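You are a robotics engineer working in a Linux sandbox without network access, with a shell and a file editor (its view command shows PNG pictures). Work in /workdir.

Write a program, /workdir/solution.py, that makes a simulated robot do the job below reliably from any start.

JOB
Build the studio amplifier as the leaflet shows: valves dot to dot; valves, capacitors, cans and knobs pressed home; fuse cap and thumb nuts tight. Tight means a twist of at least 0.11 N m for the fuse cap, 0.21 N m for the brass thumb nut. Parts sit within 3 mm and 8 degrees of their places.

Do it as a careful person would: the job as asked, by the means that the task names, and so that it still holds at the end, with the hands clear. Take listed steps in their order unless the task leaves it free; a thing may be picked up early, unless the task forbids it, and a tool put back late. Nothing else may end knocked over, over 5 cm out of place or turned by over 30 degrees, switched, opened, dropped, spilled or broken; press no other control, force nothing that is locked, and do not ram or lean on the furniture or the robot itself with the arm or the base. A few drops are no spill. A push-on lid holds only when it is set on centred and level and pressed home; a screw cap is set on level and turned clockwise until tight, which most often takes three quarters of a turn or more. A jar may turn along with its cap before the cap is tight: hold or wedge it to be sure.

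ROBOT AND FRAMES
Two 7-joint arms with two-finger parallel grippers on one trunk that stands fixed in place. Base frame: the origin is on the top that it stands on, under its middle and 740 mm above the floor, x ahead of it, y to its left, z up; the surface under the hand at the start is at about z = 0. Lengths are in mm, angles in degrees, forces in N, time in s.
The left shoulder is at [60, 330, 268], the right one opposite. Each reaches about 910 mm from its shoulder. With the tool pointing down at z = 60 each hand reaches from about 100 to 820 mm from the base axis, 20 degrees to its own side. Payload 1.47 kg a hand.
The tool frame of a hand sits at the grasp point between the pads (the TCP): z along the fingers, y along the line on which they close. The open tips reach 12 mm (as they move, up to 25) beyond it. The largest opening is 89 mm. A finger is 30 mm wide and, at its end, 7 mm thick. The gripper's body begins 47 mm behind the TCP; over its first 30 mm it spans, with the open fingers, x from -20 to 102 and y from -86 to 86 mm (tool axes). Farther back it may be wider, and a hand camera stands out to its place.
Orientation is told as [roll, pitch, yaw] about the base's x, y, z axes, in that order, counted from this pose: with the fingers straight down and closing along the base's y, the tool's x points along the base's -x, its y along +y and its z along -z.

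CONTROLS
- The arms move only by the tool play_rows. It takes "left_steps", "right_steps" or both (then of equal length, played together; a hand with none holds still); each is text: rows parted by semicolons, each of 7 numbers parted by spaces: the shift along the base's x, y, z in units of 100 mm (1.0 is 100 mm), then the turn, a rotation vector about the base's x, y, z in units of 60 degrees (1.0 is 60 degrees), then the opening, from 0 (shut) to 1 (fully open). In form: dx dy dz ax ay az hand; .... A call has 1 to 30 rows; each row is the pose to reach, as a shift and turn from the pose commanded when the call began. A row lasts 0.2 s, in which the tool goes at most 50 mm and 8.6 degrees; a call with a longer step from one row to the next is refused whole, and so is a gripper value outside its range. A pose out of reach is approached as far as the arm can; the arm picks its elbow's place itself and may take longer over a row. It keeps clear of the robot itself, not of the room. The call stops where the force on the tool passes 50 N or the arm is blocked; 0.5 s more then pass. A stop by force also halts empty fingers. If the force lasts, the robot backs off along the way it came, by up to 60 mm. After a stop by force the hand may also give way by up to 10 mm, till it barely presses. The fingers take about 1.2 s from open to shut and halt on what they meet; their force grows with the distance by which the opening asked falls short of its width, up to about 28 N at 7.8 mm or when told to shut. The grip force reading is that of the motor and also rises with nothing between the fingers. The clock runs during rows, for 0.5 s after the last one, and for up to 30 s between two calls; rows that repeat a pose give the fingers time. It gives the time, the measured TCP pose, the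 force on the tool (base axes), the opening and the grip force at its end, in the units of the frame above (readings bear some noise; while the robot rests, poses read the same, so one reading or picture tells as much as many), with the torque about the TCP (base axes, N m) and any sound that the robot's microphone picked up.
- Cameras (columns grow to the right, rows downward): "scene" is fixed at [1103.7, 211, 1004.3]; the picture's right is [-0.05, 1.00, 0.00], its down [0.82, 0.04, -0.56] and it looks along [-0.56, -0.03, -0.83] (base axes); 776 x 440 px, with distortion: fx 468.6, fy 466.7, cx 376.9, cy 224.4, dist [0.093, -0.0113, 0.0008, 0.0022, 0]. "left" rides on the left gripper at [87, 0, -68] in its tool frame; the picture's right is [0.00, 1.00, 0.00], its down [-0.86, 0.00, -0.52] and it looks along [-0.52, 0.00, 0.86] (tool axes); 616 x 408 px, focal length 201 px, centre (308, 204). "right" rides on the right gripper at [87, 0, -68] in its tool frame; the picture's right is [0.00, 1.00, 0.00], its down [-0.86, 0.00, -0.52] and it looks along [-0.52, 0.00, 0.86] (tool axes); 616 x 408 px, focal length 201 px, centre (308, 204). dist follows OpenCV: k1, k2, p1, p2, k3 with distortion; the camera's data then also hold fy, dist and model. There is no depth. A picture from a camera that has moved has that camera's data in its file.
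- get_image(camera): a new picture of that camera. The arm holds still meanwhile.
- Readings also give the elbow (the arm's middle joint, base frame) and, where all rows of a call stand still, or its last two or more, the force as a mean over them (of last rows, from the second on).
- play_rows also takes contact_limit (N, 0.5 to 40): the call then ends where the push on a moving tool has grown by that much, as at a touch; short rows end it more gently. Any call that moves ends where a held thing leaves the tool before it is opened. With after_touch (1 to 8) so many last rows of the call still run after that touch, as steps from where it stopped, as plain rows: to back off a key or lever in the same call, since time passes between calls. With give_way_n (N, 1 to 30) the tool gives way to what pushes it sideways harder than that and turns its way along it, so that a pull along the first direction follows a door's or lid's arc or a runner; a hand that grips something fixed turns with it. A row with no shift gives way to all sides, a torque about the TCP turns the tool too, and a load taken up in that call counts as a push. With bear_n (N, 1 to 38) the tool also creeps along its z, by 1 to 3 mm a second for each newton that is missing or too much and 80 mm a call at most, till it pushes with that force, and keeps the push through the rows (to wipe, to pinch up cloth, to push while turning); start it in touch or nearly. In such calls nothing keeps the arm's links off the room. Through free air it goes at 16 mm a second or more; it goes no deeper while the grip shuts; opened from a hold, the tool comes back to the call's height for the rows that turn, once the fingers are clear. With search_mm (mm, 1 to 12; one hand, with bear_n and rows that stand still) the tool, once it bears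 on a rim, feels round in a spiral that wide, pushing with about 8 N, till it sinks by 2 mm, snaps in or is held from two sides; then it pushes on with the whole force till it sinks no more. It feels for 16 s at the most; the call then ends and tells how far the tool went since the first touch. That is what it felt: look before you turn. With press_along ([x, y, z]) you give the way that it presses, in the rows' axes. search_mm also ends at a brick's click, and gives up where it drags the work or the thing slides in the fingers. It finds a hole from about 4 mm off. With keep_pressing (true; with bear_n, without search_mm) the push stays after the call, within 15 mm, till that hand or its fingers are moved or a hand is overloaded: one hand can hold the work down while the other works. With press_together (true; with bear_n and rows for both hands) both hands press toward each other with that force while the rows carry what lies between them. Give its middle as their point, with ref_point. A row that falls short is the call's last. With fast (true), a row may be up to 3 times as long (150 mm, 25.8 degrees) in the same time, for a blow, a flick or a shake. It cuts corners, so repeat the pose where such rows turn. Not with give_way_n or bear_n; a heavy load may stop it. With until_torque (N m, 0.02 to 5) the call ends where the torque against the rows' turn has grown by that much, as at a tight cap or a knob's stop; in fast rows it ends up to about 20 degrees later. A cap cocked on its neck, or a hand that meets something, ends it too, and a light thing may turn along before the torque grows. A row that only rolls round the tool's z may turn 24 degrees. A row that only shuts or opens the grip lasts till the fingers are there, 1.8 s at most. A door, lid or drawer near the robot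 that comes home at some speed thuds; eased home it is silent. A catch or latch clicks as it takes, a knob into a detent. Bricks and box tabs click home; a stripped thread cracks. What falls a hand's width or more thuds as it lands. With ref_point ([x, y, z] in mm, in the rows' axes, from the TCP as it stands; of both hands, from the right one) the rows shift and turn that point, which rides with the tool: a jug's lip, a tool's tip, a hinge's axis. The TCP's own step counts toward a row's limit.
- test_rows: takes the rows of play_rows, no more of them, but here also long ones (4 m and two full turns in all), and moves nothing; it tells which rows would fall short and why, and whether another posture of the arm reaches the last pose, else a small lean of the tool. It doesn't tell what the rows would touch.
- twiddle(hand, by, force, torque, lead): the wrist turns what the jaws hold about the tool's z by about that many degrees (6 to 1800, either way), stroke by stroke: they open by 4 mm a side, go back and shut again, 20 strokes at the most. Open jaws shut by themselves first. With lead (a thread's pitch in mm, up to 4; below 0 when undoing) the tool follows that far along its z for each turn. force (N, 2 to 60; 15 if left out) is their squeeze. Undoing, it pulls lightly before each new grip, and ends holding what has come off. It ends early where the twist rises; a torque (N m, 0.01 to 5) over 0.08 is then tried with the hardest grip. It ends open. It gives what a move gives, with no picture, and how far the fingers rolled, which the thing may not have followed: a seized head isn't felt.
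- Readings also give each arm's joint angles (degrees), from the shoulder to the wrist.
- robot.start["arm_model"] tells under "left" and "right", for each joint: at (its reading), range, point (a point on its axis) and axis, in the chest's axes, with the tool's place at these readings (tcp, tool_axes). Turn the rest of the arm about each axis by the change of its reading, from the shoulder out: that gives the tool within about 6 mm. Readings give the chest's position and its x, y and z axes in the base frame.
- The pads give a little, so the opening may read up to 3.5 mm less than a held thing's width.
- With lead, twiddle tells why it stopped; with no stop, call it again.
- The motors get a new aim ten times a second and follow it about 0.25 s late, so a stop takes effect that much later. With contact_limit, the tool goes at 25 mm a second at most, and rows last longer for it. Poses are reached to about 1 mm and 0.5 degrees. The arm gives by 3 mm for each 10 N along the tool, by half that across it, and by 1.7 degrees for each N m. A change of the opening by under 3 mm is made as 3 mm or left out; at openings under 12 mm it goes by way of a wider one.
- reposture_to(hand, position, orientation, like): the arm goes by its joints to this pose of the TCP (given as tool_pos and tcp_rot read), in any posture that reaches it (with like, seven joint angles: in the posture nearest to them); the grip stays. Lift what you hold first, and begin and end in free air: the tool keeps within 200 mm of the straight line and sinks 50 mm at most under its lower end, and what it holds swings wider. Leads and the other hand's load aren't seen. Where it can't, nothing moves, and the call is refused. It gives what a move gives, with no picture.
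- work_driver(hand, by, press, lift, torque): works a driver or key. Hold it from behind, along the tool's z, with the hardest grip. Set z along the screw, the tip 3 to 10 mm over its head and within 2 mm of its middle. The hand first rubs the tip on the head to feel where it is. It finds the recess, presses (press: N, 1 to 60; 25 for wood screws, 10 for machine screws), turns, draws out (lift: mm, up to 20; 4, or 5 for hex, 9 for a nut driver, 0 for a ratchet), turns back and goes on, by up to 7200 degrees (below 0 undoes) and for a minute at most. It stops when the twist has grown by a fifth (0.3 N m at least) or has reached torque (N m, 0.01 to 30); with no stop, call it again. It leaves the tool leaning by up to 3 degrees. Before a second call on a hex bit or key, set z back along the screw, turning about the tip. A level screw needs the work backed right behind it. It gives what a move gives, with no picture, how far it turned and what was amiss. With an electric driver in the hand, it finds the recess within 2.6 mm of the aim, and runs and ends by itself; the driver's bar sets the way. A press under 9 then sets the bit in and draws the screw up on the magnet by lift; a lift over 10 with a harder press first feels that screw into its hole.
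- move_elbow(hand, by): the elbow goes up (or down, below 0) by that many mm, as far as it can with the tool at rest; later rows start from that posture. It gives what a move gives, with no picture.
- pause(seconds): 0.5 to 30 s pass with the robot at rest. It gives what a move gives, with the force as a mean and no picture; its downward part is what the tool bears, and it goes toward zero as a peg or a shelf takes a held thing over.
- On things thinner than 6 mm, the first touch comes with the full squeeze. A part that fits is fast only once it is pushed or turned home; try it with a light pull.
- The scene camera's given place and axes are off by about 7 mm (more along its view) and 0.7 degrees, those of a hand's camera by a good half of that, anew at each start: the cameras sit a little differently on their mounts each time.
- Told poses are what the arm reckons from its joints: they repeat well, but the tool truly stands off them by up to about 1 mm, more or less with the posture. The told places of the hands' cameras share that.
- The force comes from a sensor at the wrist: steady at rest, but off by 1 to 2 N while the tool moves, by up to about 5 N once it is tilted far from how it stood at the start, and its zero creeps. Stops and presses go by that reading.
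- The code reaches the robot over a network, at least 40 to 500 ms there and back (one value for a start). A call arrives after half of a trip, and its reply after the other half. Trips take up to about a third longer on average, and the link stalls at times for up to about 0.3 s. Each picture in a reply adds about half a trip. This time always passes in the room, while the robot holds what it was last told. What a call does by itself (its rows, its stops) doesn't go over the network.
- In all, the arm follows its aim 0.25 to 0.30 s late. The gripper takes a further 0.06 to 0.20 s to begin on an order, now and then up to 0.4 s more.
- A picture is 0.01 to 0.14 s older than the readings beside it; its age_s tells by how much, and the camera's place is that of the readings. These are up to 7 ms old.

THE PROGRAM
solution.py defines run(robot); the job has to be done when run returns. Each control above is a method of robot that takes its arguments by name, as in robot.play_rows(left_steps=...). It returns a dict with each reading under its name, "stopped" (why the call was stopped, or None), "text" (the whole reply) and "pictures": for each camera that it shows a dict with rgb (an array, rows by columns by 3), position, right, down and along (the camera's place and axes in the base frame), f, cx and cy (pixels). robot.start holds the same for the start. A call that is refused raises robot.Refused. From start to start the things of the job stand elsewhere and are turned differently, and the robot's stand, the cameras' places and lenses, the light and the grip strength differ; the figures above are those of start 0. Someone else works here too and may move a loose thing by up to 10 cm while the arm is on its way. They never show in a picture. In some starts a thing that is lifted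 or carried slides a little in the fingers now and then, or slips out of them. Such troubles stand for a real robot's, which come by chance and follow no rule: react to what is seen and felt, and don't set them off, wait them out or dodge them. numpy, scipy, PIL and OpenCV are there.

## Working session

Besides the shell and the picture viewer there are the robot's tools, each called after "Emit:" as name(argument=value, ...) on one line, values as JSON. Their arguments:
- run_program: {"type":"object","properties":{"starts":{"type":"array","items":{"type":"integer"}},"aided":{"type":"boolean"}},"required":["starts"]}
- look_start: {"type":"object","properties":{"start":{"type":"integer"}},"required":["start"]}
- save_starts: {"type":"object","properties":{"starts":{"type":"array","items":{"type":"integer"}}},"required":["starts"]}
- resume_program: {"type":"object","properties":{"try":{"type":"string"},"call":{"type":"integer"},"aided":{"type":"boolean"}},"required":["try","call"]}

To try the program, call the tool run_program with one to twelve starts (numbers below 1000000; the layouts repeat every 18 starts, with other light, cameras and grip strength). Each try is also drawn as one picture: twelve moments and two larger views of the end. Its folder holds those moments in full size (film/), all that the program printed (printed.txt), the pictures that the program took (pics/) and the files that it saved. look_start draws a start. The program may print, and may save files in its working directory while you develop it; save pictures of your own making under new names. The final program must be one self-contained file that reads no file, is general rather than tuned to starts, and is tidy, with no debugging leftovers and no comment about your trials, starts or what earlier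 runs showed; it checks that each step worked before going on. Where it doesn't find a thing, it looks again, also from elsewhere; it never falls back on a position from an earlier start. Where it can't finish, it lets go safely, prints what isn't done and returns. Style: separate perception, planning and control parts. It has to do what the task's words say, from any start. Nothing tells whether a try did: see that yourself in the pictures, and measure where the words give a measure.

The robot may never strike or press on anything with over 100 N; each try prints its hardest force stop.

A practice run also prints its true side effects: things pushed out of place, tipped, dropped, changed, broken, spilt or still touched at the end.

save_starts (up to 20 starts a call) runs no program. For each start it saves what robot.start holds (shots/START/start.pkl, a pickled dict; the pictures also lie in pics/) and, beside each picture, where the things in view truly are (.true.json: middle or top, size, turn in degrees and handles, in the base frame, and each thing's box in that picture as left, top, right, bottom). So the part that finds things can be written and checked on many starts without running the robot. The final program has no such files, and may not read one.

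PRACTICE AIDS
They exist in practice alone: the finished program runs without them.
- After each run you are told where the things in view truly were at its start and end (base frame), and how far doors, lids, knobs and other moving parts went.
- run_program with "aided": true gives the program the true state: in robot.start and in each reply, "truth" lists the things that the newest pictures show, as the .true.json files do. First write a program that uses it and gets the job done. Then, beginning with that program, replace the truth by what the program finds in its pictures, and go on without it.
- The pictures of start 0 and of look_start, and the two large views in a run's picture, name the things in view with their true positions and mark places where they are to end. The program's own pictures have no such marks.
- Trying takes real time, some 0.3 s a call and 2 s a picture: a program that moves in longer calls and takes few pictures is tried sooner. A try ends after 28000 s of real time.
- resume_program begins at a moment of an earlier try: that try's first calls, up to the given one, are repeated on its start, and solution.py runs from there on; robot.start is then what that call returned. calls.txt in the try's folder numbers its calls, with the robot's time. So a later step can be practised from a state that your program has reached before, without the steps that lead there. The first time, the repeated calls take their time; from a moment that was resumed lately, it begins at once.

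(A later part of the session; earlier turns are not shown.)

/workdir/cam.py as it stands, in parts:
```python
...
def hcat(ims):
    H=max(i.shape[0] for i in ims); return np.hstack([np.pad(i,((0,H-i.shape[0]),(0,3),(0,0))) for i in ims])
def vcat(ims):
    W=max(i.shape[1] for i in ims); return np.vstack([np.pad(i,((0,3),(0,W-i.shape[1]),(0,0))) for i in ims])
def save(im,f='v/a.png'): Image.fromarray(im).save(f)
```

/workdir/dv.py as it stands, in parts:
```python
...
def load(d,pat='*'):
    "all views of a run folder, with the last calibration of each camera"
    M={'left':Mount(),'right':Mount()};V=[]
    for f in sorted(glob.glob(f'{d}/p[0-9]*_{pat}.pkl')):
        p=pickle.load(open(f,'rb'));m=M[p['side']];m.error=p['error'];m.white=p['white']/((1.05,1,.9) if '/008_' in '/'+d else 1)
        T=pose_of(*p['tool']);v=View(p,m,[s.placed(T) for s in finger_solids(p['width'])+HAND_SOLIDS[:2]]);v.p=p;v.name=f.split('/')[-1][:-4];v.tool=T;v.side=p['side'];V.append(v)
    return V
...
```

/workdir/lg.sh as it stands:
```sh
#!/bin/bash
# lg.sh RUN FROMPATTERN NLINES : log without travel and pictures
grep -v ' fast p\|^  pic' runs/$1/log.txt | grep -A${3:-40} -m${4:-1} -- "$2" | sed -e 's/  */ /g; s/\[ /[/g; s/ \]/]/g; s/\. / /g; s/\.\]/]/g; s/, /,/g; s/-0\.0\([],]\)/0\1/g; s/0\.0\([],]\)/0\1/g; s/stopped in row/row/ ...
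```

```bash
cd /workdir; ./lg.sh 010_start56 "STEP capacitor (34" 42 1 200; echo ......; ./lg.sh 010_start56 "STEP rectifier" 36 1 200 | tail -n +8
```

```text
STEP capacitor (34,68) cpu29
GRASP capacitor right spin-170 pitch0 cost0.0 open47 socket
CONFIRM capacitor True 0.70 e[-0 -0.8 -0.5] yaw-0.0 tilt0.0/0 mark -
 #240 t404 r play1 p[279.2 -187.6 153.6] h-125.1 l0.1 F[0 0.2 -0.1] T[-0.04,-0.01,0] w46.8
 #241 t407 r play15 conta=6 p[278.5 -188.2 83.9] h-125.1 l0.1 F[0 0.2 0.3] T[-0.03,0,0.01] w46.8
 #242 t409 r play1 p[278.4 -188.2 83.9] h-125.1 l0.0 F[-0.2 0.3 0.5] T[-0.05,-0.03,0] w31.5
 #243 t411 r play6 p[278.8 -188 169.2] h-125.1 l0.1 F[0.2 0.4 -0.8] T[-0.07,0.02,0.01] w31.5 foot92.7
PINS mark -0.5 e[-0.5 0.8 2] yaw-0.8 tilt54.8/55
 REFUSED reposture_to the robot refused a move: it found no way there; nothing moved
 #248 t426 r repo1 p[470.2 -619.6 420.1] h30.1 l0.1 F[0.1 0.5 -0.5] T[-0.08,0.01,0.01] w31.5 foot343.6 q[-33 8 -3 75 0 97 114]
 #249 t429 r repo1 p[352.8 170.5 400.5] h-124.8 l0.1 F[-0.2 0 -0.3] T[-0.02,-0.03,0] w31.5 foot324.0 q[60 28 0 51 0 101 4]
LOAD capacitor True 0.61 slid1 e[0.1 -0.9 1] yaw-2.4 tilt0.8/2 mark - in tool [2.9 0.7 81.3] [-0.8 0 -57]
LINEUP True 0.72 n507 e[-1.4 -1.2] yaw-0.06
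 #252 t438 r play27 conta=6 p[373.4 207.9 139.7] h-124.5 l0.8 F[-0.1 0.3 -0.5] T[-0.06,-0.02,0] w31.5 foot58.4
LOAD capacitor True 0.57 slid0 e[-0.2 -0.3 0.5] yaw-3.0 tilt0.2/1 mark - in tool [2.6 0.5 81.7] [-0.8 0 -57]
LINEUP True 0.63 n295 e[-1.2 -1.5] yaw0.19
 #254 t439 r play1 p[373.5 208 137.2] h-124.5 l0.8 F[-0.1 0.3 -0.6] T[-0.05,-0.02,0] w31.5 foot55.5
 #255 t440 r play1 p[372.6 208.2 138.3] h-123.9 l1.1 F[0 0.3 -0.6] T[-0.05,-0.01,0] w31.5 foot56.6
 #256 t442 r play8 conta=3 p[373.6 207.8 130.8] h-124.6 l1.2 F[-0.1 0.5 0.7] T[-0.04,-0.01,-0.06] w31.5 foot49.1 ['row 5: CONTACT']
 #257 t443 r play4 bear_=8 p[373.2 207.4 130.4] h-124.6 l0.6 F[-0.5 0 7] T[-0.09,0,-0.07] w31.5 foot48.7
 #258 t444 r play4 bear_=13 p[374 208 130.1] h-124.7 l0.9 F[0 0 12.1] T[-0.04,-0.08,-0.14] w31.5 foot48.4
 #259 t446 r play4 bear_=18 p[373.9 207.6 130] h-124.6 l0.7 F[0 -0.7 17.3] T[-0.04,-0.08,-0.21] w31.5 foot48.3
 #260 t447 r play4 bear_=2 p[373.9 208 129.9] h-124.5 l1.8 F[1.8 2.7 1.7] T[0.15,-0.14,-0.21] w31.5 foot48.2
 #261 t465 r play3 bear_=10,searc=4 p[372.6 207.1 125.4] h-121.5 l3.7 F[-2 -0.6 8.8] T[-0.16,0.15,-0.27] w31.9 foot43.7 ['went: [-1.0,-0.8,-4.6]']
LOAD capacitor True 0.56 slid0 e[0.2 -0.2 1.2] yaw1.1 tilt1.8/3 mark - in tool [7.9 0.7 80.4] [-5.4 0 -56.7]
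 #263 t466 r play2 p[371.6 205.1 125.8] h-121.5 l3.8 F[1.7 6.3 -10.7] T[0.23,-0.02,-0.27] w31.9 foot45.1
 #264 t467 r play3 conta=6 p[371.3 204.3 125.7] h-121.0 l4.6 F[-0.2 1.1 -0.4] T[-0.13,0.07,-0.22] w31.9 foot45.0 ['row 3: CONTACT']
!! Setback: something is in the capacitor's way.
RECOVER
 #265 t470 r play11 p[369.5 197.3 165.9] h-120.1 l12.2 F[0.6 0.8 1.6] T[-0.07,0.06,0] w31.9 foot85.7 ['row 10: the arm was blocked']
!! Setback: the hand was stopped on its way.
RECOVER
 #266 t472 r play8 p[365.6 194.8 265.5] h-119.9 l13.0 F[0 0.4 -0.3] T[-0.05,0,0.01] w31.9 foot185.4
LOAD capacitor True 0.34 slid1 e[-1.1 -2.6 8.8] yaw2.5 tilt1.6/11 mark - in tool [19.3 0.6 79.9] [-11.2 -0.1 -55.9]
LOAD capacitor True 0.39 slid1 e[-1.2 -1.9 5.3] yaw2.7 tilt5.2/13 mark - in tool [23.4 0.1 82.5] [-16.1 0.1 -54.7]
LINEUP True 0.68 n185 at[207.8 -116.2 0 44.9 0]
 #270 t479 r play12 conta=6 p[331.8 -132.6 115.1] h-124.5 l16.7 F[0.1 0.3 -0.4] T[-0.04,-0.01,0.02] w31.9 foot29.3
LOAD capacitor True 0.50 slid1 e[-0 -0.5 1] yaw1.9 tilt8.9/7 mark - in tool [32.4 -0.2 84.4] [-24.7 0.3 -51.4]
LINEUP True 0.65 n135 at[207.8 -116.3 0 44.9 0]
 #272 t480 r play2 p[335.9 -127.5 116.2] h-124.5 l25.4 F[0 0.3 -0.3] T[-0.01,-0.03,0.01] w31.9 foot26.1
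 #273 t481 r play1 p[334.4 -128.3 115.7] h-124.6 l25.8 F[-0.1 0.3 -0.5] T[-0.03,-0.02,0.02] w31.9 foot25.6
 #274 t483 r play8 conta=3 p[335.8 -128.2 97.8] h-124.5 l25.4 F[-0.1 0.2 0.9] T[-0.02,-0.03,0.02] w31.9 foot7.7 ['row 8: CONTACT']
 #275 t485 r play1 p[335.8 -128.2 97.7] h-124.5 l25.4 F[0 0.3 0.5] T[-0.02,-0.03,0.02] w44.1
......
 #426 t769 r play1 p[129.2 76.1 152.9] h-3.4 l0.1 F[0.7 0.1 0.5] T[-0.01,0.09,0] w49.6
 #427 t772 r play14 conta=6 p[129.3 76.7 82.4] h-4.0 l0.1 F[0.6 0.2 0.4] T[-0.03,0.08,0.01] w49.6
 #428 t774 r play1 p[129.2 76.4 82.1] h-4.0 l0.1 F[0.5 0.2 0.8] T[-0.02,0.08,0] w35.7
 #429 t776 r play6 p[129.4 76.3 167.8] h-4.0 l0.0 F[0.4 0.2 -0.2] T[-0.03,0.05,0] w35.7 foot85.5
LOAD rectifier valve True 0.41 slid0 e[-0.5 -1 0.6] yaw0.3 tilt1.1/0 mark None in tool [0.2 -0.3 80.6] [-0.8 0 -57]
LINEUP True 0.70 n395 e[-1.3 -0.8] yaw-0.07
 #433 t788 r play29 conta=6 p[350.5 91.7 139.4] h76.8 l0.8 F[0.8 0.3 0] T[-0.04,0.12,0.01] w35.7 foot58.8
LOAD rectifier valve True 0.45 slid0 e[-0.4 -0.8 -0] yaw-0.2 tilt0.5/1 mark None in tool [0.2 -0.1 81.9] [-0.4 -0.1 -57]
LINEUP True 0.67 n206 e[-1.1 -0.6] yaw0.04
 #435 t789 r play1 p[349.7 91.2 137.9] h76.8 l0.7 F[0.7 0.1 0] T[-0.01,0.11,0] w35.7 foot56.0
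 #436 t790 r play1 p[350.9 91.7 137.9] h77.3 l0.3 F[0.8 0.1 0] T[-0.02,0.1,0] w35.7 foot56.0
 #437 t792 r play8 conta=3 p[350.7 91.7 130.1] h77.3 l0.3 F[0.8 0.2 0.3] T[-0.01,0.13,-0.02] w35.7 foot48.2 ['row 5: CONTACT']
 #438 t793 r play4 bear_=8 p[350.6 91.7 127.7] h77.3 l0.4 F[0.5 -0.9 6.4] T[-0.14,0.14,-0.03] w35.7 foot45.8
 #439 t795 r play4 bear_=13 p[350.8 91.1 123.6] h77.1 l0.7 F[0.4 -1.1 10.5] T[-0.11,0.16,-0.03] w35.7 foot41.7
 #440 t796 r play4 bear_=18 p[350.9 91.5 122.8] h77.1 l0.5 F[-0.4 -1.6 16.7] T[-0.16,0.25,-0.02] w35.7 foot40.9
 #441 t798 r play4 bear_=23 p[350.3 91.3 122] h77.4 l0.7 F[-2.2 -2.7 22] T[0.16,-0.16,-0.2] w35.7 foot40.1
 #442 t799 r play4 bear_=28 p[350.2 91 121.8] h77.3 l0.3 F[-0.8 -1.5 28.1] T[-0.24,0.22,0.02] w35.7 foot39.9
 #443 t800 r play4 bear_=33 p[350.1 90.8 121.5] h77.3 l0.1 F[-0.2 -0.7 35] T[-1.67,0.54,-0.34] w35.7 foot39.6
 #444 t802 r play4 bear_=37 p[350 90.8 121.5] h77.3 l0.1 F[-1 -0.1 35.1] T[-0.93,0.4,-0.04] w35.7 foot39.6
 #445 t803 r play4 bear_=2 p[350 90.9 121.7] h77.3 l0.3 F[3.1 4.2 0.1] T[-0.13,-0.4,-0.05] w35.7 foot39.8
LOAD rectifier valve True 0.33 slid0 e[-1 -1.8 -0] yaw0.3 tilt2.8/1 mark None in tool [-1.4 -0.7 82.2] [2.4 0.6 -56.9]
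 #447 t806 r play1 p[350 90.9 121.7] h77.4 l0.3 F[1 0.3 0.6] T[-0.05,0.15,0] w44.3
 #448 t807 r play3 p[348.4 90 128.5] h77.3 l0.5 F[0.9 0.3 0.7] T[-0.05,0.12,0] w44.3 ['row 3: the force on the tool passed its limit at 50 N (the readings are from after the stop)']
!! Setback: the hand was stopped on its way.
RECOVER
 #449 t808 r play5 p[347.8 89 212.4] h77.4 l0.5 F[0.7 0.3 0] T[-0.07,0.1,0] w44.3
STOCK () []
STEP rectifier valve (-62,0) cpu36
GRASP rectifier valve right spin-200 pitch0 cost6.8 open50 socket
CONFIRM rectifier valve True 0.31 e[-1.9 -2.3 0] yaw0.0 tilt0.0/1 mark None
```

```bash
cd /workdir; cat dv.py; sed -n '575,596p' runs/010_start56/log.txt | grep pic; sed -n 880,886p runs/010_start56/log.txt | cut -c1-200; sed -n '600,627p' runs/010_start56/log.txt | grep -v pic| cut -c1-200 | tail -n 16
```

```text
from amp import *
STAND=MAST+COLUMNS
import pickle,glob,time,json,sys
from cam import hcat,vcat,save,grid
np.set_printoptions(precision=2,suppress=True,linewidth=170)
def oldview(f,mount):
    p=pickle.load(open(f,'rb'));T=pose_of(*p['tool'])
    v=View(p,mount,[s.placed(T) for s in finger_solids(p['width'])+HAND_SOLIDS[:2]]);v.p=p;return v
def desc(T): return np.r_[T[:3,3],bearing(T[:3,0]),angle_between(T[:3,2],Z)]
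def load(d,pat='*'):
    "all views of a run folder, with the last calibration of each camera"
    M={'left':Mount(),'right':Mount()};V=[]
    for f in sorted(glob.glob(f'{d}/p[0-9]*_{pat}.pkl')):
        p=pickle.load(open(f,'rb'));m=M[p['side']];m.error=p['error'];m.white=p['white']/((1.05,1,.9) if '/008_' in '/'+d else 1)
        T=pose_of(*p['tool']);v=View(p,m,[s.placed(T) for s in finger_solids(p['width'])+HAND_SOLIDS[:2]]);v.p=p;v.name=f.split('/')[-1][:-4];v.tool=T;v.side=p['side'];V.append(v)
    return V
def truth_of(v): return v.p['truth'] or []
def crop(v,P,half_mm,size=220):
    c=v.project(np.array(P,float));d=unplace(v.pose,P)[2];h=half_mm*v.focal/d;s=size/(2*h)
    M=np.array([[s,0,size/2-s*c[0]],[0,s,size/2-s*c[1]]])
    return cv2.warpAffine(v.rgb,M,(size,size),flags=cv2.INTER_CUBIC),M
def dots(im,M,px,col=(0,255,0)):
    for p in px@M[:,:2].T+M[:,2]:
        x,y=int(round(p[0])),int(round(p[1]))
        if 0<=x<im.shape[1]-1 and 0<=y<im.shape[0]-1: im[y:y+2,x:x+2]=col
    return im
def target_of(v):
    "truth thing that a close-up was aimed at"
    tag=v.name.split('_')[2];c=[t for t in truth_of(v) if t['name'].replace(' ','')==tag]
    if not c: return None
    return min(c,key=lambda t:min(angle_between(np.array(t['centre'])-v.eye,v.pose[:3,2])*2,norm((np.array(t['centre'])-v.tool[:3,3])[:2])))
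RUNS=sorted(glob.glob('/workdir/runs/008_*'))
KINDS={'can capacitor':CAPACITOR,'driver valve':DRIVER,'rectifier valve':RECTIFIER,'output valve':OUTPUT,'fluted knob':KNOB,'fuse cap':CAP,'shield can':CAN,'cartridge fuse':FUSE,'valve guard':GUARD,'nut':NUT}
def upright_pose(t): return pose_of((*t['centre'][:2],t['foot_top_z'][0]),turn(Z,t['yaw']))
def overlay(v,K,P,half=None,size=260,col=(0,255,0)):
    im,M=crop(v,place(P,(0,0,K.height/2)),half or max(K.height*.55,K.solids[0].half[0]*1.1)+10,size)
    return dots(im,M,v.project(place(P,K.outline(unplace(P,v.eye)).points)),col)
def with_nuts(tr):
    t=[t for t in tr if t['name']=='fuse cap'][0];T=pose_of(t['centre'],turn(Z,t['yaw']))
    return tr+[dict(name='nut',centre=place(T,q),yaw=t['yaw'],tilt=0,foot_top_z=[20,36],size=[28,28,16]) for q in((-160,70,-5),(-80,70,-5))]
  pic p085_r_hoverrectifiervalve.pkl call434
  pic p086_r_hoverrectifiervalve.pkl call446
  #670 t1239 l play1  p[590.9 454.3  46.7] h37.8 l0.1 F[-0.2 -0.4 -0.6] T[0.19, -0.19, 0.01] w56.1
  #671 t1241 l play6  p[590.9 454.1 131.7] h37.9 l0.1 F[-0.1 -0.4 -2.2] T[0.07, -0.01, 0.01] w56.1 foot104.6
  #672 t1245 l play17 fast p[392.4 136.3 264.8] h47.2 l0.3 F[-0.2 -0.4 -2.1] T[0.07, -0.04, 0.0] w56.1 foot237.7 q[ -14  -23   38  128   14   71 -115]
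  pic p119_l_highvalveguard.pkl call673
LOAD valve guard True 0.73 slid0 e[-0.1 -2.3 -0.4] yaw0.1 tilt0.6/0 mark - in tool [ 0.2 -0.8 26.7] [ -0.4  -0.  -57. ]
LINEUP False 0.00 n0 e[-0.8 -1.1] yaw0.30
  #674 t1247 l play5 fast p[392.9 136.3 400.4] h47.3 l0.1 F[-0.4 -0.3 -2.4] T[0.04, -0.06, 0.0] w56.1 foot373.7 q[ -15  -21   35  105   12   92 -114]
LOAD rectifier valve True 0.32 slid0 e[-1.4 -1.  -0.8] yaw-0.2 tilt1.6/1 mark None in tool [ 3.1  0.1 82.6] [ -1.8   0.2 -57. ]
LINEUP True 0.61 n412 e[-1.2 -1.1] yaw0.11
  #458 t828 r play28 conta=6 p[349.4  90.8 140.8] h-152.8 l1.7 F[0.9 0.3 0. ] T[-0.05, 0.13, 0.01] w35.9 foot58.2
LOAD rectifier valve True 0.32 slid0 e[-1.1 -1.4 -0.7] yaw0.2 tilt0.3/1 mark None in tool [ 3.1  0.2 83. ] [ -2.    0.1 -57. ]
LINEUP True 0.45 n364 e[-0.3 -1.2] yaw0.11
  #460 t829 r play1  p[350.4  90.4 139. ] h-152.8 l2.2 F[ 1.   0.3 -0.1] T[-0.07, 0.14, 0.01] w35.9 foot56.0
  #461 t829 r play1  p[350.2  90.8 138.9] h-152.8 l2.2 F[ 0.9  0.4 -0.1] T[-0.06, 0.13, 0.01] w35.9 foot55.9
  #462 t831 r play8 conta=3 p[349.8  90.4 130.3] h-152.8 l1.7 F[ 0.9  0.2 -0.1] T[-0.03, 0.13, 0.0] w35.9 foot47.3 ['stopped in row 5: CONTACT']
  #463 t832 r play4 bear_=8 p[349.3  90.2 128. ] h-152.8 l1.6 F[ 0.8 -1.3  6.5] T[-0.13, 0.15, 0.01] w35.9 foot45.0
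  #464 t834 r play4 bear_=13 p[349.4  90.5 123.8] h-152.8 l1.7 F[-0.2 -1.  11. ] T[-0.09, 0.23, 0.0] w35.9 foot40.8
  #465 t835 r play4 bear_=18 p[349.   90.2 122.7] h-152.8 l1.4 F[-0.4 -1.7 16.5] T[-0.15, 0.21, 0.02] w35.9 foot39.7
  #466 t837 r play4 bear_=23 p[348.9  89.4 118.3] h-152.7 l1.0 F[ 0.2  0.3 16.6] T[-0.04, 0.09, 0.0] w35.9 foot35.3 ['heard: snap']
  #467 t838 r play4 bear_=2 p[349.3  89.9 118.3] h-152.8 l2.0 F[ 3.1  4.8 -0.3] T[0.22, -0.09, 0.02] w35.9 foot35.3
  #468 t840 r play1  p[349.2  89.9 118.2] h-152.8 l2.0 F[0.8 0.2 0.4] T[-0.04, 0.11, 0.0] w44.3
  #469 t842 r play5  p[348.7  87.3 202. ] h-153.3 l3.0 F[0.8 0.1 0.3] T[-0.02, 0.11, 0.0] w44.3
STEP output valve (62, 0) cpu36
```

```bash
cd /workdir; export OMP_NUM_THREADS=1 OPENBLAS_NUM_THREADS=1; python - <<'E'
from dv import *
ims=[pickle.load(open(glob.glob(f'runs/010_start56/p{n:03d}_*')[0],'rb'))['rgb'] for n in (85,86,119)]
ims.append(pickle.load(open(sorted(glob.glob('runs/010_start54/*highvalveguard*'))[0],'rb'))['rgb'])
save(vcat([hcat(ims[:2]),hcat(ims[2:])]))
E
ls runs/010_start56/film; grep -n "t80[0-9]\|#44[0-9]" runs/010_start56/calls.txt | head -3
```

```text
00_0s.png
01_58s.png
02_104s.png
03_170s.png
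04_275s.png
05_385s.png
06_606s.png
07_788s.png
08_991s.png
09_1223s.png
10_1430s.png
11_1701s.png
```

View /workdir/v/a.png

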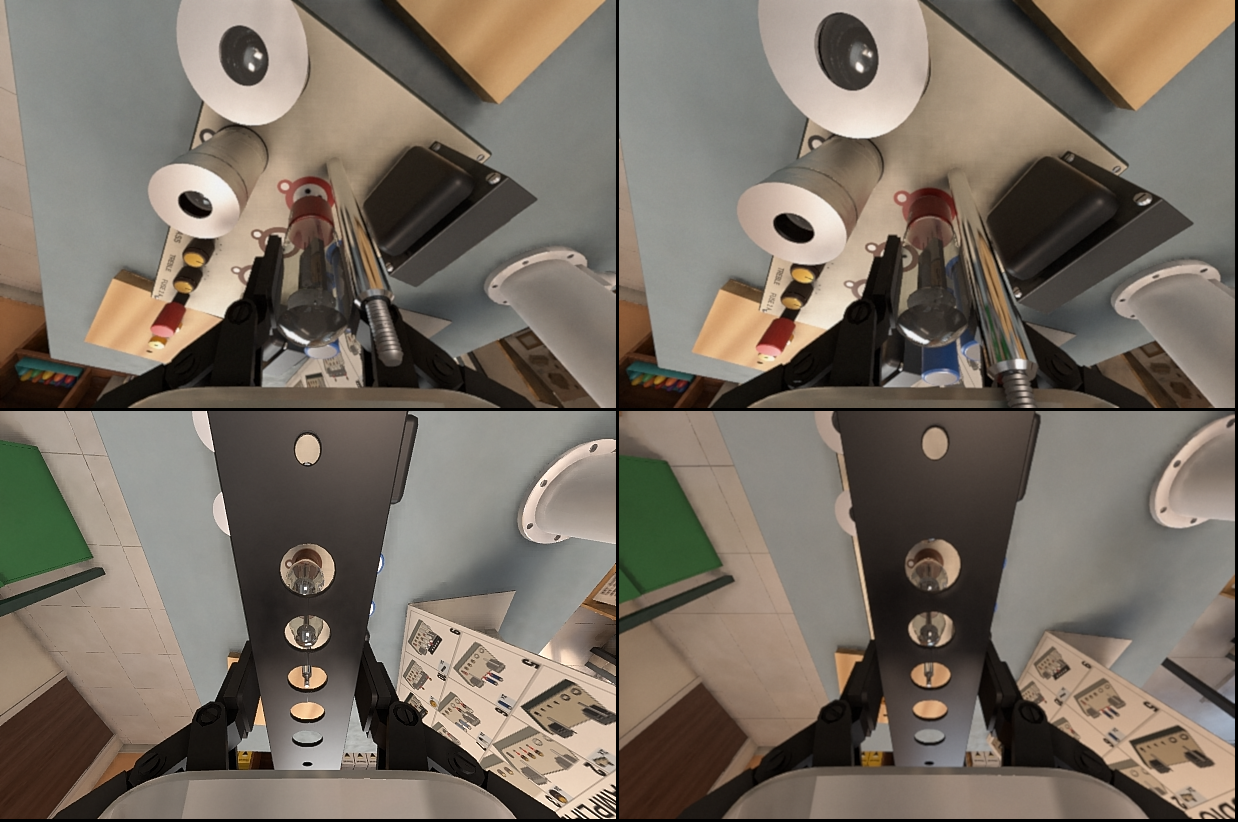

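```bash
cd /workdir; for s in 54 55 61 62 57; do echo == $s; ./lg.sh 010_start$s "STEP valve guard" 60 1 150 | sed '/STEP thumb/,$d' | grep -v "^ #.*play1 p.*w\(69\|70\)" | tail -n +3 | grep -v "conta=6\|play6 p" ; done
```

```text
== 54
CONFIRM valve guard True 0.77 e[-0.2 0.6 -0.5] yaw0.2 tilt0.0/0 mark -
 #556 t957 l play1 p[614.7 420.5 46.5] h37.5 l0.1 F[-0.7 -0.7 2.7] T[0.04,0.33,-0.11] w56.2
LOAD valve guard True 0.66 slid0 e[0.6 0.6 -0.7] yaw-0.3 tilt0.4/0 mark - in tool [-0.3 -0 27] [0.2 -0 -57]
LINEUP True 0.91 n34 e[-1.1 0.7] yaw-0.12
LOAD valve guard True 0.63 slid0 e[0 -0.2 -0.5] yaw-0.3 tilt0.2/0 mark - in tool [0.3 -0.2 26.7] [0.1 0 -57]
LINEUP True 0.81 n49 e[0 1.1] yaw-0.02
 #562 t966 l play1 p[400.2 139.5 202.8] h45.1 l0.4 F[-0.2 -0.3 -1.6] T[0.05,-0.04,-0.01] w56.2 foot176.1
 #563 t967 l play1 p[400.2 139.5 202.9] h45.1 l0.4 F[-0.1 -0.5 -2] T[0.09,-0.01,0] w56.2 foot176.2
 #564 t969 l play9 conta=3 p[399.7 139.2 183.1] h45.1 l0.1 F[-0.2 -0.7 -1.9] T[0.1,-0.01,0] w56.2 foot156.4 ['row 9: CONTACT']
 #565 t970 l play1 p[399.8 139.2 183.1] h45.1 l0.2 F[0 -0.5 -0.6] T[0.08,0,0] w65.5
 #566 t972 l play5 p[399.8 139.7 268] h45.1 l0.3 F[0.1 -0.4 -0.6] T[0.07,0.01,0] w65.5
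== 55
CONFIRM valve guard True 0.75 e[-0.7 0.1 -0.5] yaw0.0 tilt0.0/0 mark -
 #537 t964 l play1 p[623.3 442.2 47.7] h37.3 l0.1 F[-0.1 -0.3 -0.1] T[0.13,-0.19,0] w56.2
LOAD valve guard True 0.65 slid0 e[-1.5 -0.5 -0.7] yaw-0.4 tilt0.1/0 mark - in tool [0 0.5 28.3] [-0.1 -0 -57]
LINEUP True 0.66 n34 e[-0.8 -1.3] yaw-0.50
LOAD valve guard True 0.68 slid0 e[-0.7 -0.5 -0.3] yaw-0.5 tilt0.2/0 mark - in tool [0.1 0.4 27.9] [0.1 -0 -57]
LINEUP True 0.83 n51 e[-0.4 -0] yaw-0.20
 #543 t974 l play1 p[414 121 203.9] h51.3 l0.1 F[-0.2 0.1 -1.9] T[0.01,-0.01,0] w56.2 foot176.0
 #544 t975 l play1 p[414.3 120.7 203.7] h50.7 l0.1 F[-0.2 0 -1.5] T[0.03,-0.03,0] w56.2 foot175.8
 #545 t977 l play9 conta=3 p[414.1 120.5 178.5] h50.7 l0.1 F[0 0 -1.6] T[0.03,0.01,0.01] w56.2 foot150.6
 #546 t979 l play1 p[414.1 120.5 178.6] h51.2 l0.1 F[0 0 0.1] T[0.02,0.01,0] w65.5
 #547 t980 l play5 p[413.6 120.8 263.9] h51.2 l0.2 F[0 0 -0.2] T[0.03,0.02,0] w65.5
== 61
CONFIRM valve guard True 0.79 e[-0.4 0.6 -0.5] yaw0.1 tilt0.0/0 mark -
 #486 t937 l play1 p[599.4 461.1 47.3] h40.1 l0.2 F[0.3 -1.1 0] T[0.17,0.05,-0.01] w0.0
!! Setback: the fingers missed the valve guard.
RECOVER
 #488 t941 l play5 p[599.4 460.8 132.4] h40.1 l0.1 F[0.2 -1.1 -0.1] T[0.17,0.04,0] w70.5
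STOCK () []
EXAMINE valve guard False 0.15 e[-59.4 74.6 -0.5] yaw-10.9 tilt0.0/0 mark -
 #512 t986 l repo1 p[581.9 376.8 400.1] h-239.5 l25.2 F[0.5 -1.2 0.1] T[0.17,0.08,-0.02] w88.8 q[7 27 -2 54 -21 113 -61]
EXAMINE valve guard True 0.66 e[1 0.5 -0.5] yaw-0.2 tilt0.0/0 mark -
STEP valve guard (0,0) cpu44
GRASP valve guard left spin0 pitch0 cost5.6 open63 socket
CONFIRM valve guard True 0.72 e[0.3 -0 -0.5] yaw-0.3 tilt0.0/0 mark -
 #517 t994 l play1 p[659.7 386.6 117.4] h50.5 l0.2 F[0.4 -1.2 -0.1] T[0.18,0.07,0] w62.8
 #519 t1000 l play1 p[659.5 385.4 47.8] h51.0 l0.3 F[1 -1.1 0] T[0.22,0.03,-0.02] w56.0
LOAD valve guard True 0.84 slid0 e[0.7 0.1 0.5] yaw-0.5 tilt0.9/1 mark - in tool [-1 -0.6 27.2] [0.6 0.1 -57]
LINEUP True 0.62 n16 e[0.1 0.3] yaw-0.05
LOAD valve guard True 0.80 slid0 e[-0.2 0.1 1] yaw-0.0 tilt0.3/1 mark - in tool [-0.4 -0 27] [0.5 0 -57]
LINEUP True 0.91 n48 e[0.3 0.3] yaw-0.33
 #525 t1010 l play1 p[400.6 138.3 203.5] h44.9 l0.5 F[0.3 -1.5 -1.9] T[0.23,0.07,-0.01] w56.0 foot176.5
 #526 t1011 l play1 p[399.4 138.2 202.9] h44.9 l0.5 F[0.5 -1.4 -1.7] T[0.21,0.09,-0.01] w56.0 foot175.9
 #527 t1013 l play9 conta=3 p[400.3 138.1 185.6] h45.4 l0.6 F[0.1 -1.3 -1.8] T[0.17,0.06,-0.01] w56.0 foot158.6 ['row 8: CONTACT']
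 #528 t1016 l play8 bear_=6,give_=2 p[400.3 137.9 177.9] h45.4 l0.2 F[0.2 -2.9 3] T[0.31,-0.06,-0.01] w56.0 foot150.9
 #529 t1018 l play1 p[400.2 137.9 177.8] h45.4 l0.2 F[0.2 -1.2 -0.1] T[0.18,0.04,-0.02] w65.5
 #530 t1020 l play5 p[399.8 138.6 259.9] h45.4 l0.2 F[0.5 -1.1 -0.5] T[0.17,0.09,-0.01] w65.5
== 62
CONFIRM valve guard True 0.67 e[0.1 -0.6 -0.5] yaw-0.0 tilt0.0/0 mark -
 #578 t1145 l play1 p[584.1 421.2 47.5] h56.9 l0.0 F[0 -0.3 -0.4] T[0.1,0,0.01] w56.1
LOAD valve guard True 0.80 slid0 e[0.3 0.2 0.4] yaw-0.3 tilt0.2/0 mark - in tool [-0.3 -0.9 26.9] [0.4 -0 -57]
LINEUP True 0.87 n15 e[0.4 -0.8] yaw0.17
LOAD valve guard True 0.75 slid0 e[1.1 0.3 0.2] yaw0.2 tilt0.2/0 mark - in tool [-0.2 -0.3 26.9] [0.3 -0.1 -57]
LINEUP True 0.88 n49 e[0.7 0.5] yaw0.14
 #584 t1155 l play1 p[400.5 139.4 203.2] h45.1 l0.6 F[0.1 -0.2 -1.8] T[0.03,0.03,-0.01] w56.1 foot176.3
 #585 t1156 l play1 p[400.6 138.3 202.6] h45.1 l0.3 F[-0.1 -0.4 -2] T[0.07,0,0] w56.1 foot175.7
 #586 t1159 l play9 conta=3 p[400.2 139 178.3] h44.6 l0.5 F[-0.1 -0.1 -2] T[0.03,0,0] w56.1 foot151.4 ['row 9: CONTACT']
 #587 t1160 l play1 p[400.4 138.9 178.5] h44.6 l0.5 F[0 -0.3 -0.4] T[0.05,0.02,0] w65.5
 #588 t1162 l play5 p[399.2 139.5 263.3] h44.6 l0.6 F[-0.1 -0.2 -0.4] T[0.05,0,0] w65.5
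== 57
CONFIRM valve guard True 0.72 e[1.3 0.5 -0.5] yaw-0.4 tilt0.0/0 mark -
 #660 t1512 l play1 p[557.9 423.2 46.4] h-126.4 l0.4 F[-0.7 -0.6 0.9] T[-0.09,0.11,-0.1] w56.0
LOAD valve guard True 0.77 slid0 e[0.6 0.2 -0.1] yaw-0.7 tilt0.3/1 mark - in tool [0.4 0.6 27] [-0.2 0 -57]
LINEUP True 0.91 n14 e[1 -0.8] yaw-0.06
LOAD valve guard True 0.74 slid0 e[1.6 0.2 -0] yaw-0.1 tilt0.2/0 mark - in tool [0.1 0.2 26.7] [-0.2 0.1 -57]
LINEUP True 0.75 n70 e[0.9 -0.4] yaw-0.05
 #666 t1524 l play1 p[400.4 136.1 202.3] h-135.1 l0.1 F[0.2 -0.7 -1.9] T[0.12,0.02,0] w56.0 foot175.6
 #667 t1526 l play1 p[398.8 137.3 202.8] h-135.2 l0.4 F[0.1 -0.7 -1.4] T[0.13,-0.01,0.02] w56.0 foot176.1
 #668 t1528 l play9 conta=3 p[399.7 137.1 177] h-134.7 l0.5 F[0.4 -0.8 -1.8] T[0.12,-0.02,-0.03] w56.0 foot150.3
 #669 t1530 l play1 p[399.7 137.1 176.9] h-134.7 l0.5 F[0.3 -0.7 -0.4] T[0.12,0.02,0] w65.6
 #670 t1532 l play5 p[399.3 137.6 261.7] h-134.7 l0.6 F[0.2 -0.6 -0.6] T[0.12,0.02,-0.01] w65.6
```

```bash
cd /workdir; grep -nE "^(STEP|!!|RECOVER|GRASP|STOCK)" runs/010_start57/log.txt | cut -c1-120 | sed -n 10,60p;  ./lg.sh 010_start57 "STEP capacitor (34" 75 1 170 | grep -v "play1 p\|LINEUP"
```

```text
216:STEP fuse cap (140, -68) cpu31
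217:GRASP fuse cap left spin-220 pitch10 cost3.3 open39 socket
283:STEP capacitor (-22, 68) cpu32
284:GRASP capacitor right spin-220 pitch0 cost0.0 open47 socket
382:!! Setback: the capacitor finds no way in.
383:RECOVER
400:STOCK () []
401:STEP capacitor (-22, 68) cpu34
402:GRASP capacitor right spin0 pitch0 cost0.0 open47 socket
434:STEP capacitor (34, 68) cpu35
435:GRASP capacitor right spin0 pitch50 cost2.1 open47 (75, -100)
456:GRASP capacitor right spin-210 pitch0 cost0.1 open47 socket
495:STEP driver valve (-135, -68) cpu36
507:GRASP driver valve right spin70 pitch0 cost0.2 open43 socket
533:STEP driver valve (-70, -68) cpu37
534:GRASP driver valve right spin10 pitch60 cost12.5 open43 (36, -108)
572:GRASP driver valve right spin70 pitch0 cost0.2 open43 socket
609:STEP shield can (-135, -68) cpu44
610:GRASP shield can left spin80 pitch0 cost0.1 open58 socket
643:STEP shield can (-70, -68) cpu44
644:GRASP shield can left spin-200 pitch0 cost0.1 open58 socket
671:STEP rectifier valve (-62, 0) cpu45
687:GRASP rectifier valve right spin30 pitch0 cost9.2 open50 socket
724:!! Setback: the hand was stopped on its way.
725:RECOVER
727:STOCK () []
728:STEP rectifier valve (-62, 0) cpu46
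729:GRASP rectifier valve right spin-200 pitch0 cost6.8 open50 socket
767:STEP output valve (62, 0) cpu47
776:GRASP output valve right spin30 pitch0 cost5.4 open59 socket
806:STEP output valve (0, 0) cpu48
816:GRASP output valve right spin-150 pitch0 cost6.2 open59 socket
843:STEP valve guard (0, 0) cpu49
844:GRASP valve guard left spin-180 pitch0 cost0.1 open70 socket
868:STEP thumb nut (100, 0) cpu49
869:GRASP thumb nut left spin-230 pitch0 cost0.0 open43 socket
963:!! time cap
STEP capacitor (34,68) cpu35
GRASP capacitor right spin0 pitch50 cost2.1 open47 (75,-100)
CONFIRM capacitor True 0.63 e[-0.3 0.1 0.5] yaw-89.6 tilt91.4/91 mark -
 #336 t770 r play15 conta=6 p[348.7 -304.5 29.5] h-44.0 l41.6 F[0.3 0 0] T[-0.01,0.01,0.03] w46.7
 #338 t774 r play6 p[349.3 -304.8 115] h-44.0 l41.5 F[0.4 0.1 -0.7] T[-0.04,0.01,0.04] w31.7 foot102.9
LOAD capacitor True 0.69 slid0 e[0.6 -0.4 -0.3] yaw97.8 tilt0.7/1 mark - in tool [52.5 0.5 62.5] [-43.2 -0.1 -37.2]
 #341 t783 r play13 conta=6 p[341.8 -123.5 109.4] h-146.1 l49.7 F[0.3 -0.2 -0.7] T[0.01,0.01,-0.02] w31.7 foot29.0
LOAD capacitor True 0.71 slid0 e[0.5 -0.1 -0.1] yaw97.9 tilt0.6/1 mark - in tool [51.9 0.2 62.5] [-43.1 -0 -37.3]
 #345 t789 r play8 conta=3 p[341.2 -123.6 87.3] h-146.2 l49.2 F[0 -0.4 0.7] T[0.02,0.01,-0.02] w31.7 foot7.2 ['row 8: CONTACT']
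 #347 t793 r play5 p[341.4 -123.9 172.2] h-146.3 l49.0 F[0.5 -0.2 0.1] T[0,0.02,-0.03] w44.2
GRASP capacitor right spin-210 pitch0 cost0.1 open47 socket
CONFIRM capacitor True 0.67 e[-0.5 0.2 -0.5] yaw97.8 tilt0.0/0 mark -
 #352 t804 r play15 conta=6 p[329.6 -130.7 83.6] h3.6 l0.1 F[0.3 0.4 0] T[-0.06,0.05,0.01] w46.7
 #354 t808 r play6 p[329.4 -130.8 168.1] h3.6 l0.1 F[0.1 0.3 -0.9] T[-0.06,0.02,0.01] w31.7 foot91.6
 #356 t817 r repo1 p[469.9 -63.6 450.2] h89.9 l54.8 F[0.3 0 -0.3] T[-0.05,0.02,0.04] w31.7 foot406.1 q[11 -12 0 110 56 76 89]
PINS mark -90.1 e[0.6 0.1 3] yaw4.1 tilt55.3/53
LOAD capacitor True 0.67 slid0 e[-0.2 0.5 1] yaw7.0 tilt2.2/3 mark - in tool [4.2 -0 77.3] [-2.1 0 -57]
 #363 t838 r play28 conta=6 p[375.6 211.7 136.8] h-254.9 l2.2 F[0 0.3 -0.8] T[-0.05,0,0.01] w31.7 foot59.4
LOAD capacitor True 0.65 slid0 e[-0.2 0.4 1] yaw7.0 tilt0.4/0 mark - in tool [4 0.1 77.2] [-1.8 0.1 -57]
 #367 t843 r play8 conta=3 p[375.1 211.5 126.4] h-255.3 l1.8 F[0 0.5 0.4] T[-0.09,-0.02,0.03] w31.7 foot49.1 ['row 5: CONTACT']
 #368 t845 r play4 bear_=8 p[374.9 211.3 126.2] h-255.1 l1.9 F[-1 -0.4 6.9] T[-0.1,0.07,0.13] w31.7 foot48.9
 #369 t846 r play4 bear_=13 p[374.7 211.1 125.9] h-255.1 l2.0 F[-0.5 -0.9 11.3] T[-0.16,0.08,0.14] w31.7 foot48.6
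 #370 t848 r play4 bear_=18 p[374.5 211 125.7] h-255.2 l2.1 F[-0.8 -1.9 17.5] T[-0.2,0.08,0.22] w31.7 foot48.4
 #371 t850 r play4 bear_=2 p[375.2 211.7 125.7] h-255.4 l1.8 F[1.5 3.1 1.2] T[0.17,-0.11,0.2] w31.7 foot48.4
 #372 t864 r play3 bear_=10,searc=4 p[377.4 212.7 120.7] h-257.1 l2.5 F[-0.1 0.7 0.3] T[-0.02,-0.01,0.09] w32.0 foot43.5 ['went: [2.1,1.1,-5.1]','row 3: SANK']
 #373 t865 r play4 bear_=8 p[377.3 212.7 120.5] h-257.1 l2.3 F[-0.6 -1.1 8.3] T[-0.18,0.06,0.13] w32.0 foot43.3
 #374 t867 r play4 bear_=13 p[377.5 212.3 120.2] h-257.2 l2.6 F[-0.2 -0.7 11.3] T[-0.19,0.05,0.19] w32.0 foot43.0
 #375 t869 r play4 bear_=18 p[377.4 212.6 118.5] h-256.9 l2.6 F[-1.1 -1.3 16.1] T[-0.27,0.09,0.18] w32.0 foot41.3
 #376 t871 r play4 bear_=23 p[376.4 212.7 114.1] h-257.2 l1.9 F[-1.9 -1.7 21.5] T[-0.16,-0.01,0.18] w32.0 foot36.8 ['heard: snap']
 #377 t873 r play4 bear_=2 p[377.1 213.4 114.2] h-257.0 l2.5 F[1.3 3 1.7] T[0.22,-0.25,0.16] w32.0 foot37.0
 #379 t876 r play5 p[380.5 211.6 197.3] h-257.4 l3.4 F[0.1 0.4 -0.2] T[-0.07,0.02,0] w40.6
STEP driver valve (-135,-68) cpu36
 #387 t895 r repo1 p[352 -207.1 400] h-221.4 l25.0 F[0.1 0.2 -0.1] T[-0.02,0.01,0.01] w89.0 q[6 -18 1 107 20 107 51]
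EXAMINE driver valve True 0.51 e[0.2 0.6 0.7] yaw3.1 tilt0.0/0 mark -26.6
GRASP driver valve right spin70 pitch0 cost0.2 open43 socket
CONFIRM driver valve True 0.50 e[-0 0.5 0.7] yaw-1.3 tilt0.0/0 mark -4.4
 #393 t907 r play14 conta=6 p[349.1 -203.3 66] h83.0 l0.3 F[0.1 0.4 0.2] T[-0.06,0.02,0] w42.2
 #395 t911 r play6 p[348.7 -203.3 151.8] h83.0 l0.2 F[-0.1 0.3 -0.6] T[-0.04,-0.02,0] w26.2 foot86.1
LOAD driver valve True 0.38 slid0 e[-0 0.3 0.2] yaw-0.4 tilt0.3/0 mark 1.7 in tool [0.3 0.1 66.7] [-0.5 0.1 -57]
 #398 t922 r play26 conta=6 p[351.7 -5.5 133.8] h-245.8 l0.2 F[0.1 0.4 -0.2] T[-0.06,0,0.01] w26.2 foot67.1
LOAD driver valve True 0.46 slid0 e[-0.6 1 -0.3] yaw0.5 tilt0.1/0 mark 2.5 in tool [-0.3 0.1 66.1] [-0.3 -0 -57]
 #402 t928 r play11 conta=3 p[351.8 -6.3 114.6] h-246.2 l0.6 F[0.3 0.4 0] T[-0.07,0.03,0] w26.2 foot48.5 ['row 8: CONTACT']
 #403 t930 r play4 bear_=8 p[351.7 -5.9 110.6] h-246.3 l0.4 F[0.6 -0.7 3.2] T[-0.07,-0.05,0.02] w26.2 foot44.5
 #404 t931 r play4 bear_=13 p[351.7 -6.5 107.8] h-246.2 l0.9 F[-0.6 -0.5 12.4] T[-0.13,0.07,0.05] w26.2 foot41.7
 #405 t933 r play4 bear_=18 p[351.7 -6.3 107] h-246.2 l0.6 F[-0.7 -0.6 17.2] T[-0.09,0.1,0.03] w26.2 foot40.9
 #406 t935 r play4 bear_=23 p[352 -6.3 102.8] h-246.2 l0.7 F[-0.5 -0.7 20.8] T[-0.23,0,0.01] w26.2 foot36.7 ['heard: snap']
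 #407 t937 r play4 bear_=2 p[352 -6 102.8] h-246.2 l0.5 F[2.5 1.5 2.4] T[0.03,-0.14,0.03] w26.2 foot36.7
 #409 t940 r play5 p[350.8 -7.1 185.9] h-246.2 l0.8 F[0.2 0.3 -0.3] T[-0.05,0.03,0] w35.5
STEP driver valve (-70,-68) cpu37
GRASP driver valve right spin10 pitch60 cost12.5 open43 (36,-108)
 #411 t949 r repo1 p[414.7 -79.2 400.1] h52.1 l32.5 F[0.4 0 0.8] T[0.03,0,-0.02] w35.5 q[36 28 -1 50 0 135 160]
CONFIRM driver valve True 0.43 e[-0.3 -0.4 0.2] yaw-75.1 tilt91.1/92 mark -
 #415 t958 r play15 conta=6 p[418.5 -58 34.6] h52.3 l32.6 F[0 -0.1 0.2] T[0.01,-0.02,0.01] w42.2
```

```bash
cd /workdir; ./lg.sh 010_start57 "STEP capacitor (-22" 62 1 150 | grep -v "play1 p\|bear_=\(8\|13\|2\) " | cut -c1-150 | head -40; for s in 54 55 56 57 58 59 60 61 62; do echo -n "$s: "; grep "^PINS" runs/010_start$s/log.txt | awk '{printf "%s %s | ", $3, $(NF-1)}'; echo; done
```

```text
STEP capacitor (-22,68) cpu32
GRASP capacitor right spin-220 pitch0 cost0.0 open47 socket
CONFIRM capacitor True 0.72 e[0.4 0 -0.5] yaw-0.3 tilt0.0/0 mark -
 #226 t476 r play14 conta=6 p[177.3 -138.7 83.2] h-176.2 l0.3 F[0.1 0 0] T[-0.01,0.02,0.01] w47.7
 #228 t480 r play6 p[177.3 -139.2 168.7] h-176.2 l0.3 F[0 0.3 -1] T[-0.05,-0.01,0.01] w31.7 foot92.2
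PINS mark 2.5 e[0.8 -1.1 -0.4] yaw1.8 tilt55.1/55
 REFUSED reposture_to the robot refused a move: it found no way there; nothing moved
 #233 t498 r repo1 p[471.3 -618.7 420.3] h30.1 l0.2 F[-0.1 0.1 -1.1] T[-0.01,-0.02,0] w31.7 foot343.8 q[-34 9 -1 74 0 97 115]
 #234 t504 r repo1 p[337.1 170.9 399.5] h1.9 l0.2 F[0.4 0.1 -1.1] T[-0.01,0.05,0.02] w31.7 foot323.0 q[59 25 4 55 -2 100 -120]
LOAD capacitor True 0.71 slid0 e[0.4 1.1 0.7] yaw2.7 tilt0.7/0 mark - in tool [-1 0.8 75.8] [0.9 0.1 -57]
LINEUP True 0.72 n470 e[-0.7 -0.1] yaw-0.02
 #237 t514 r play29 conta=6 p[335.8 170 134.8] h2.6 l0.8 F[0.3 0.2 -0.9] T[-0.03,0.04,0] w31.7 foot59.0
LOAD capacitor True 0.67 slid0 e[0 0.7 0.6] yaw2.1 tilt0.2/0 mark - in tool [-1.5 0.5 75.7] [1 0.1 -57]
LINEUP True 0.57 n306 e[-0.2 -0.3] yaw-0.11
 #241 t519 r play8 conta=3 p[336.3 169.8 124.9] h2.3 l1.2 F[0 0.2 0] T[-0.03,-0.05,0.07] w31.7 foot49.2 ['row 5: CONTACT']
 #244 t524 r play4 bear_=18 p[336.5 169.8 123.8] h2.6 l1.2 F[-0.7 -2.3 16.4] T[-0.18,0.1,0.18] w31.7 foot48.1
 #246 t544 r play3 bear_=10,searc=4 p[335.3 169.5 121.4] h-0.8 l0.8 F[3.6 2.2 6] T[0.12,-0.2,0.08] w32.0 foot45.7 ['went: [-1.6,-0.7,-2.4]']
LOAD capacitor True 0.63 slid0 e[-0.2 0.3 0.7] yaw-2.3 tilt0.8/1 mark - in tool [-2.1 0.8 75.1] [1.6 -0.1 -57]
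 #248 t546 r play2 p[331.6 166.8 127.4] h-0.8 l1.7 F[0.1 0.2 -0.9] T[-0.03,0.01,0.01] w32.0 foot52.2
 #249 t548 r play2 conta=6 p[336.6 170 134.6] h6.3 l1.6 F[0.2 -0.1 -1] T[0.02,0.03,0] w32.0 foot59.4
LOAD capacitor True 0.64 slid0 e[0.7 0.8 0.5] yaw-3.2 tilt2.2/2 mark - in tool [-4.9 0.9 75.5] [3.8 -0.3 -56.9]
LINEUP True 0.57 n307 e[-0.2 -0] yaw-0.12
 #253 t553 r play8 conta=3 p[336.7 170.1 124.3] h6.3 l3.9 F[-0.7 0.8 -0.2] T[-0.01,0.04,0] w32.0 foot48.6 ['row 5: CONTACT']
 #256 t558 r play4 bear_=18 p[336.7 170.1 123.8] h6.3 l3.7 F[-0.7 -0.1 17.5] T[-0.08,0.13,-0.2] w32.0 foot48.1
 #258 t577 r play3 bear_=10,searc=4 p[333 171.8 122.5] h8.0 l4.3 F[1.4 -5 9.9] T[-0.36,-0.06,-0.12] w31.7 foot46.8 ['went: [-3.9,0.9,-1.4]']
LOAD capacitor True 0.66 slid1 e[0.1 0.5 0.6] yaw2.5 tilt4.6/4 mark - in tool [-8.3 0.7 73.9] [8.1 0 -56.4]
 #260 t580 r play2 p[329 172.2 127] h8.4 l4.6 F[0.7 0 -1.1] T[-0.01,0.1,0] w31.7 foot52.7
 #261 t581 r play3 conta=6 p[338.9 170.3 133.5] h-1.6 l8.4 F[0.1 0.1 -0.9] T[-0.01,0.03,0.01] w31.7 foot59.2
LOAD capacitor True 0.68 slid0 e[-0 0.4 0.5] yaw2.8 tilt0.5/0 mark - in tool [-9.3 0.9 73.9] [8.8 0.1 -56.3]
LINEUP True 0.60 n309 e[-0.3 -0.2] yaw0.02
 #265 t586 r play8 conta=3 p[338.9 169.8 123.3] h-1.5 l8.8 F[0.7 0.4 -0.4] T[-0.03,0.04,0] w31.7 foot48.8 ['row 5: CONTACT']
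 #268 t592 r play4 bear_=18 p[339 169.4 123.1] h-1.4 l8.8 F[0.4 -0.9 18] T[-0.1,0.15,0.21] w31.7 foot48.6
 #270 t611 r play3 bear_=10,searc=4 p[338.1 172.4 122.6] h-5.9 l9.0 F[0.1 -7.7 10.8] T[-0.62,0.05,0.12] w32.0 foot48.1 ['went: [-0.7,2.4,-0.6]']
LOAD capacitor True 0.60 slid0 e[0.5 0.4 0.4] yaw1.5 tilt2.4/2 mark - in tool [-9.8 0.5 73] [10.2 0.2 -56.1]
 #272 t613 r play2 p[335.9 175 127.4] h-6.0 l9.1 F[0.5 0.2 -0.7] T[-0.04,0.06,0] w32.0 foot53.8
 #273 t615 r play3 conta=6 p[340 170.9 133.6] h10.5 l10.5 F[0.4 0.4 -1.2] T[-0.06,0.07,0.01] w32.0 foot60.0
LOAD capacitor True 0.61 slid0 e[0.5 0.8 0.6] yaw0.9 tilt0.2/0 mark - in tool [-10 0.3 72.9] [10.4 0.3 -56]
LINEUP True 0.59 n304 e[-0.4 -0.1] yaw-0.07
 #277 t620 r play8 conta=3 p[339.9 171.1 122.4] h10.9 l10.4 F[0.3 0.2 -0.8] T[-0.02,0.04,0.01] w32.0 foot48.9 ['row 5: CONTACT']
 #280 t626 r play4 bear_=18 p[340.1 170.9 122.2] h11.0 l10.4 F[-1 -2.2 16.9] T[-0.11,0.15,-0.2] w31.7 foot48.7
54: 3.2 yaw3.7 | -0.9 yaw-1.5 | 
55: 0.3 yaw0.7 | 84.0 yaw-179.7 | 
56: 0.4 yaw0.9 | -0.5 yaw-0.8 | -0.3 yaw2.2 | 
57: 2.5 yaw1.8 | -2.4 yaw-0.2 | -90.1 yaw4.1 | 
58: 1.5 yaw2.7 | 79.5 yaw0.9 | 
59: 1.6 yaw1.7 | -88.0 yaw-178.0 | 
60: 2.6 yaw1.6 | 1.1 yaw1.8 | 
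61: 1.6 yaw0.7 | 83.7 yaw-178.8 | 
62: -0.5 yaw0.0 | 0.4 yaw3.4 | 
```

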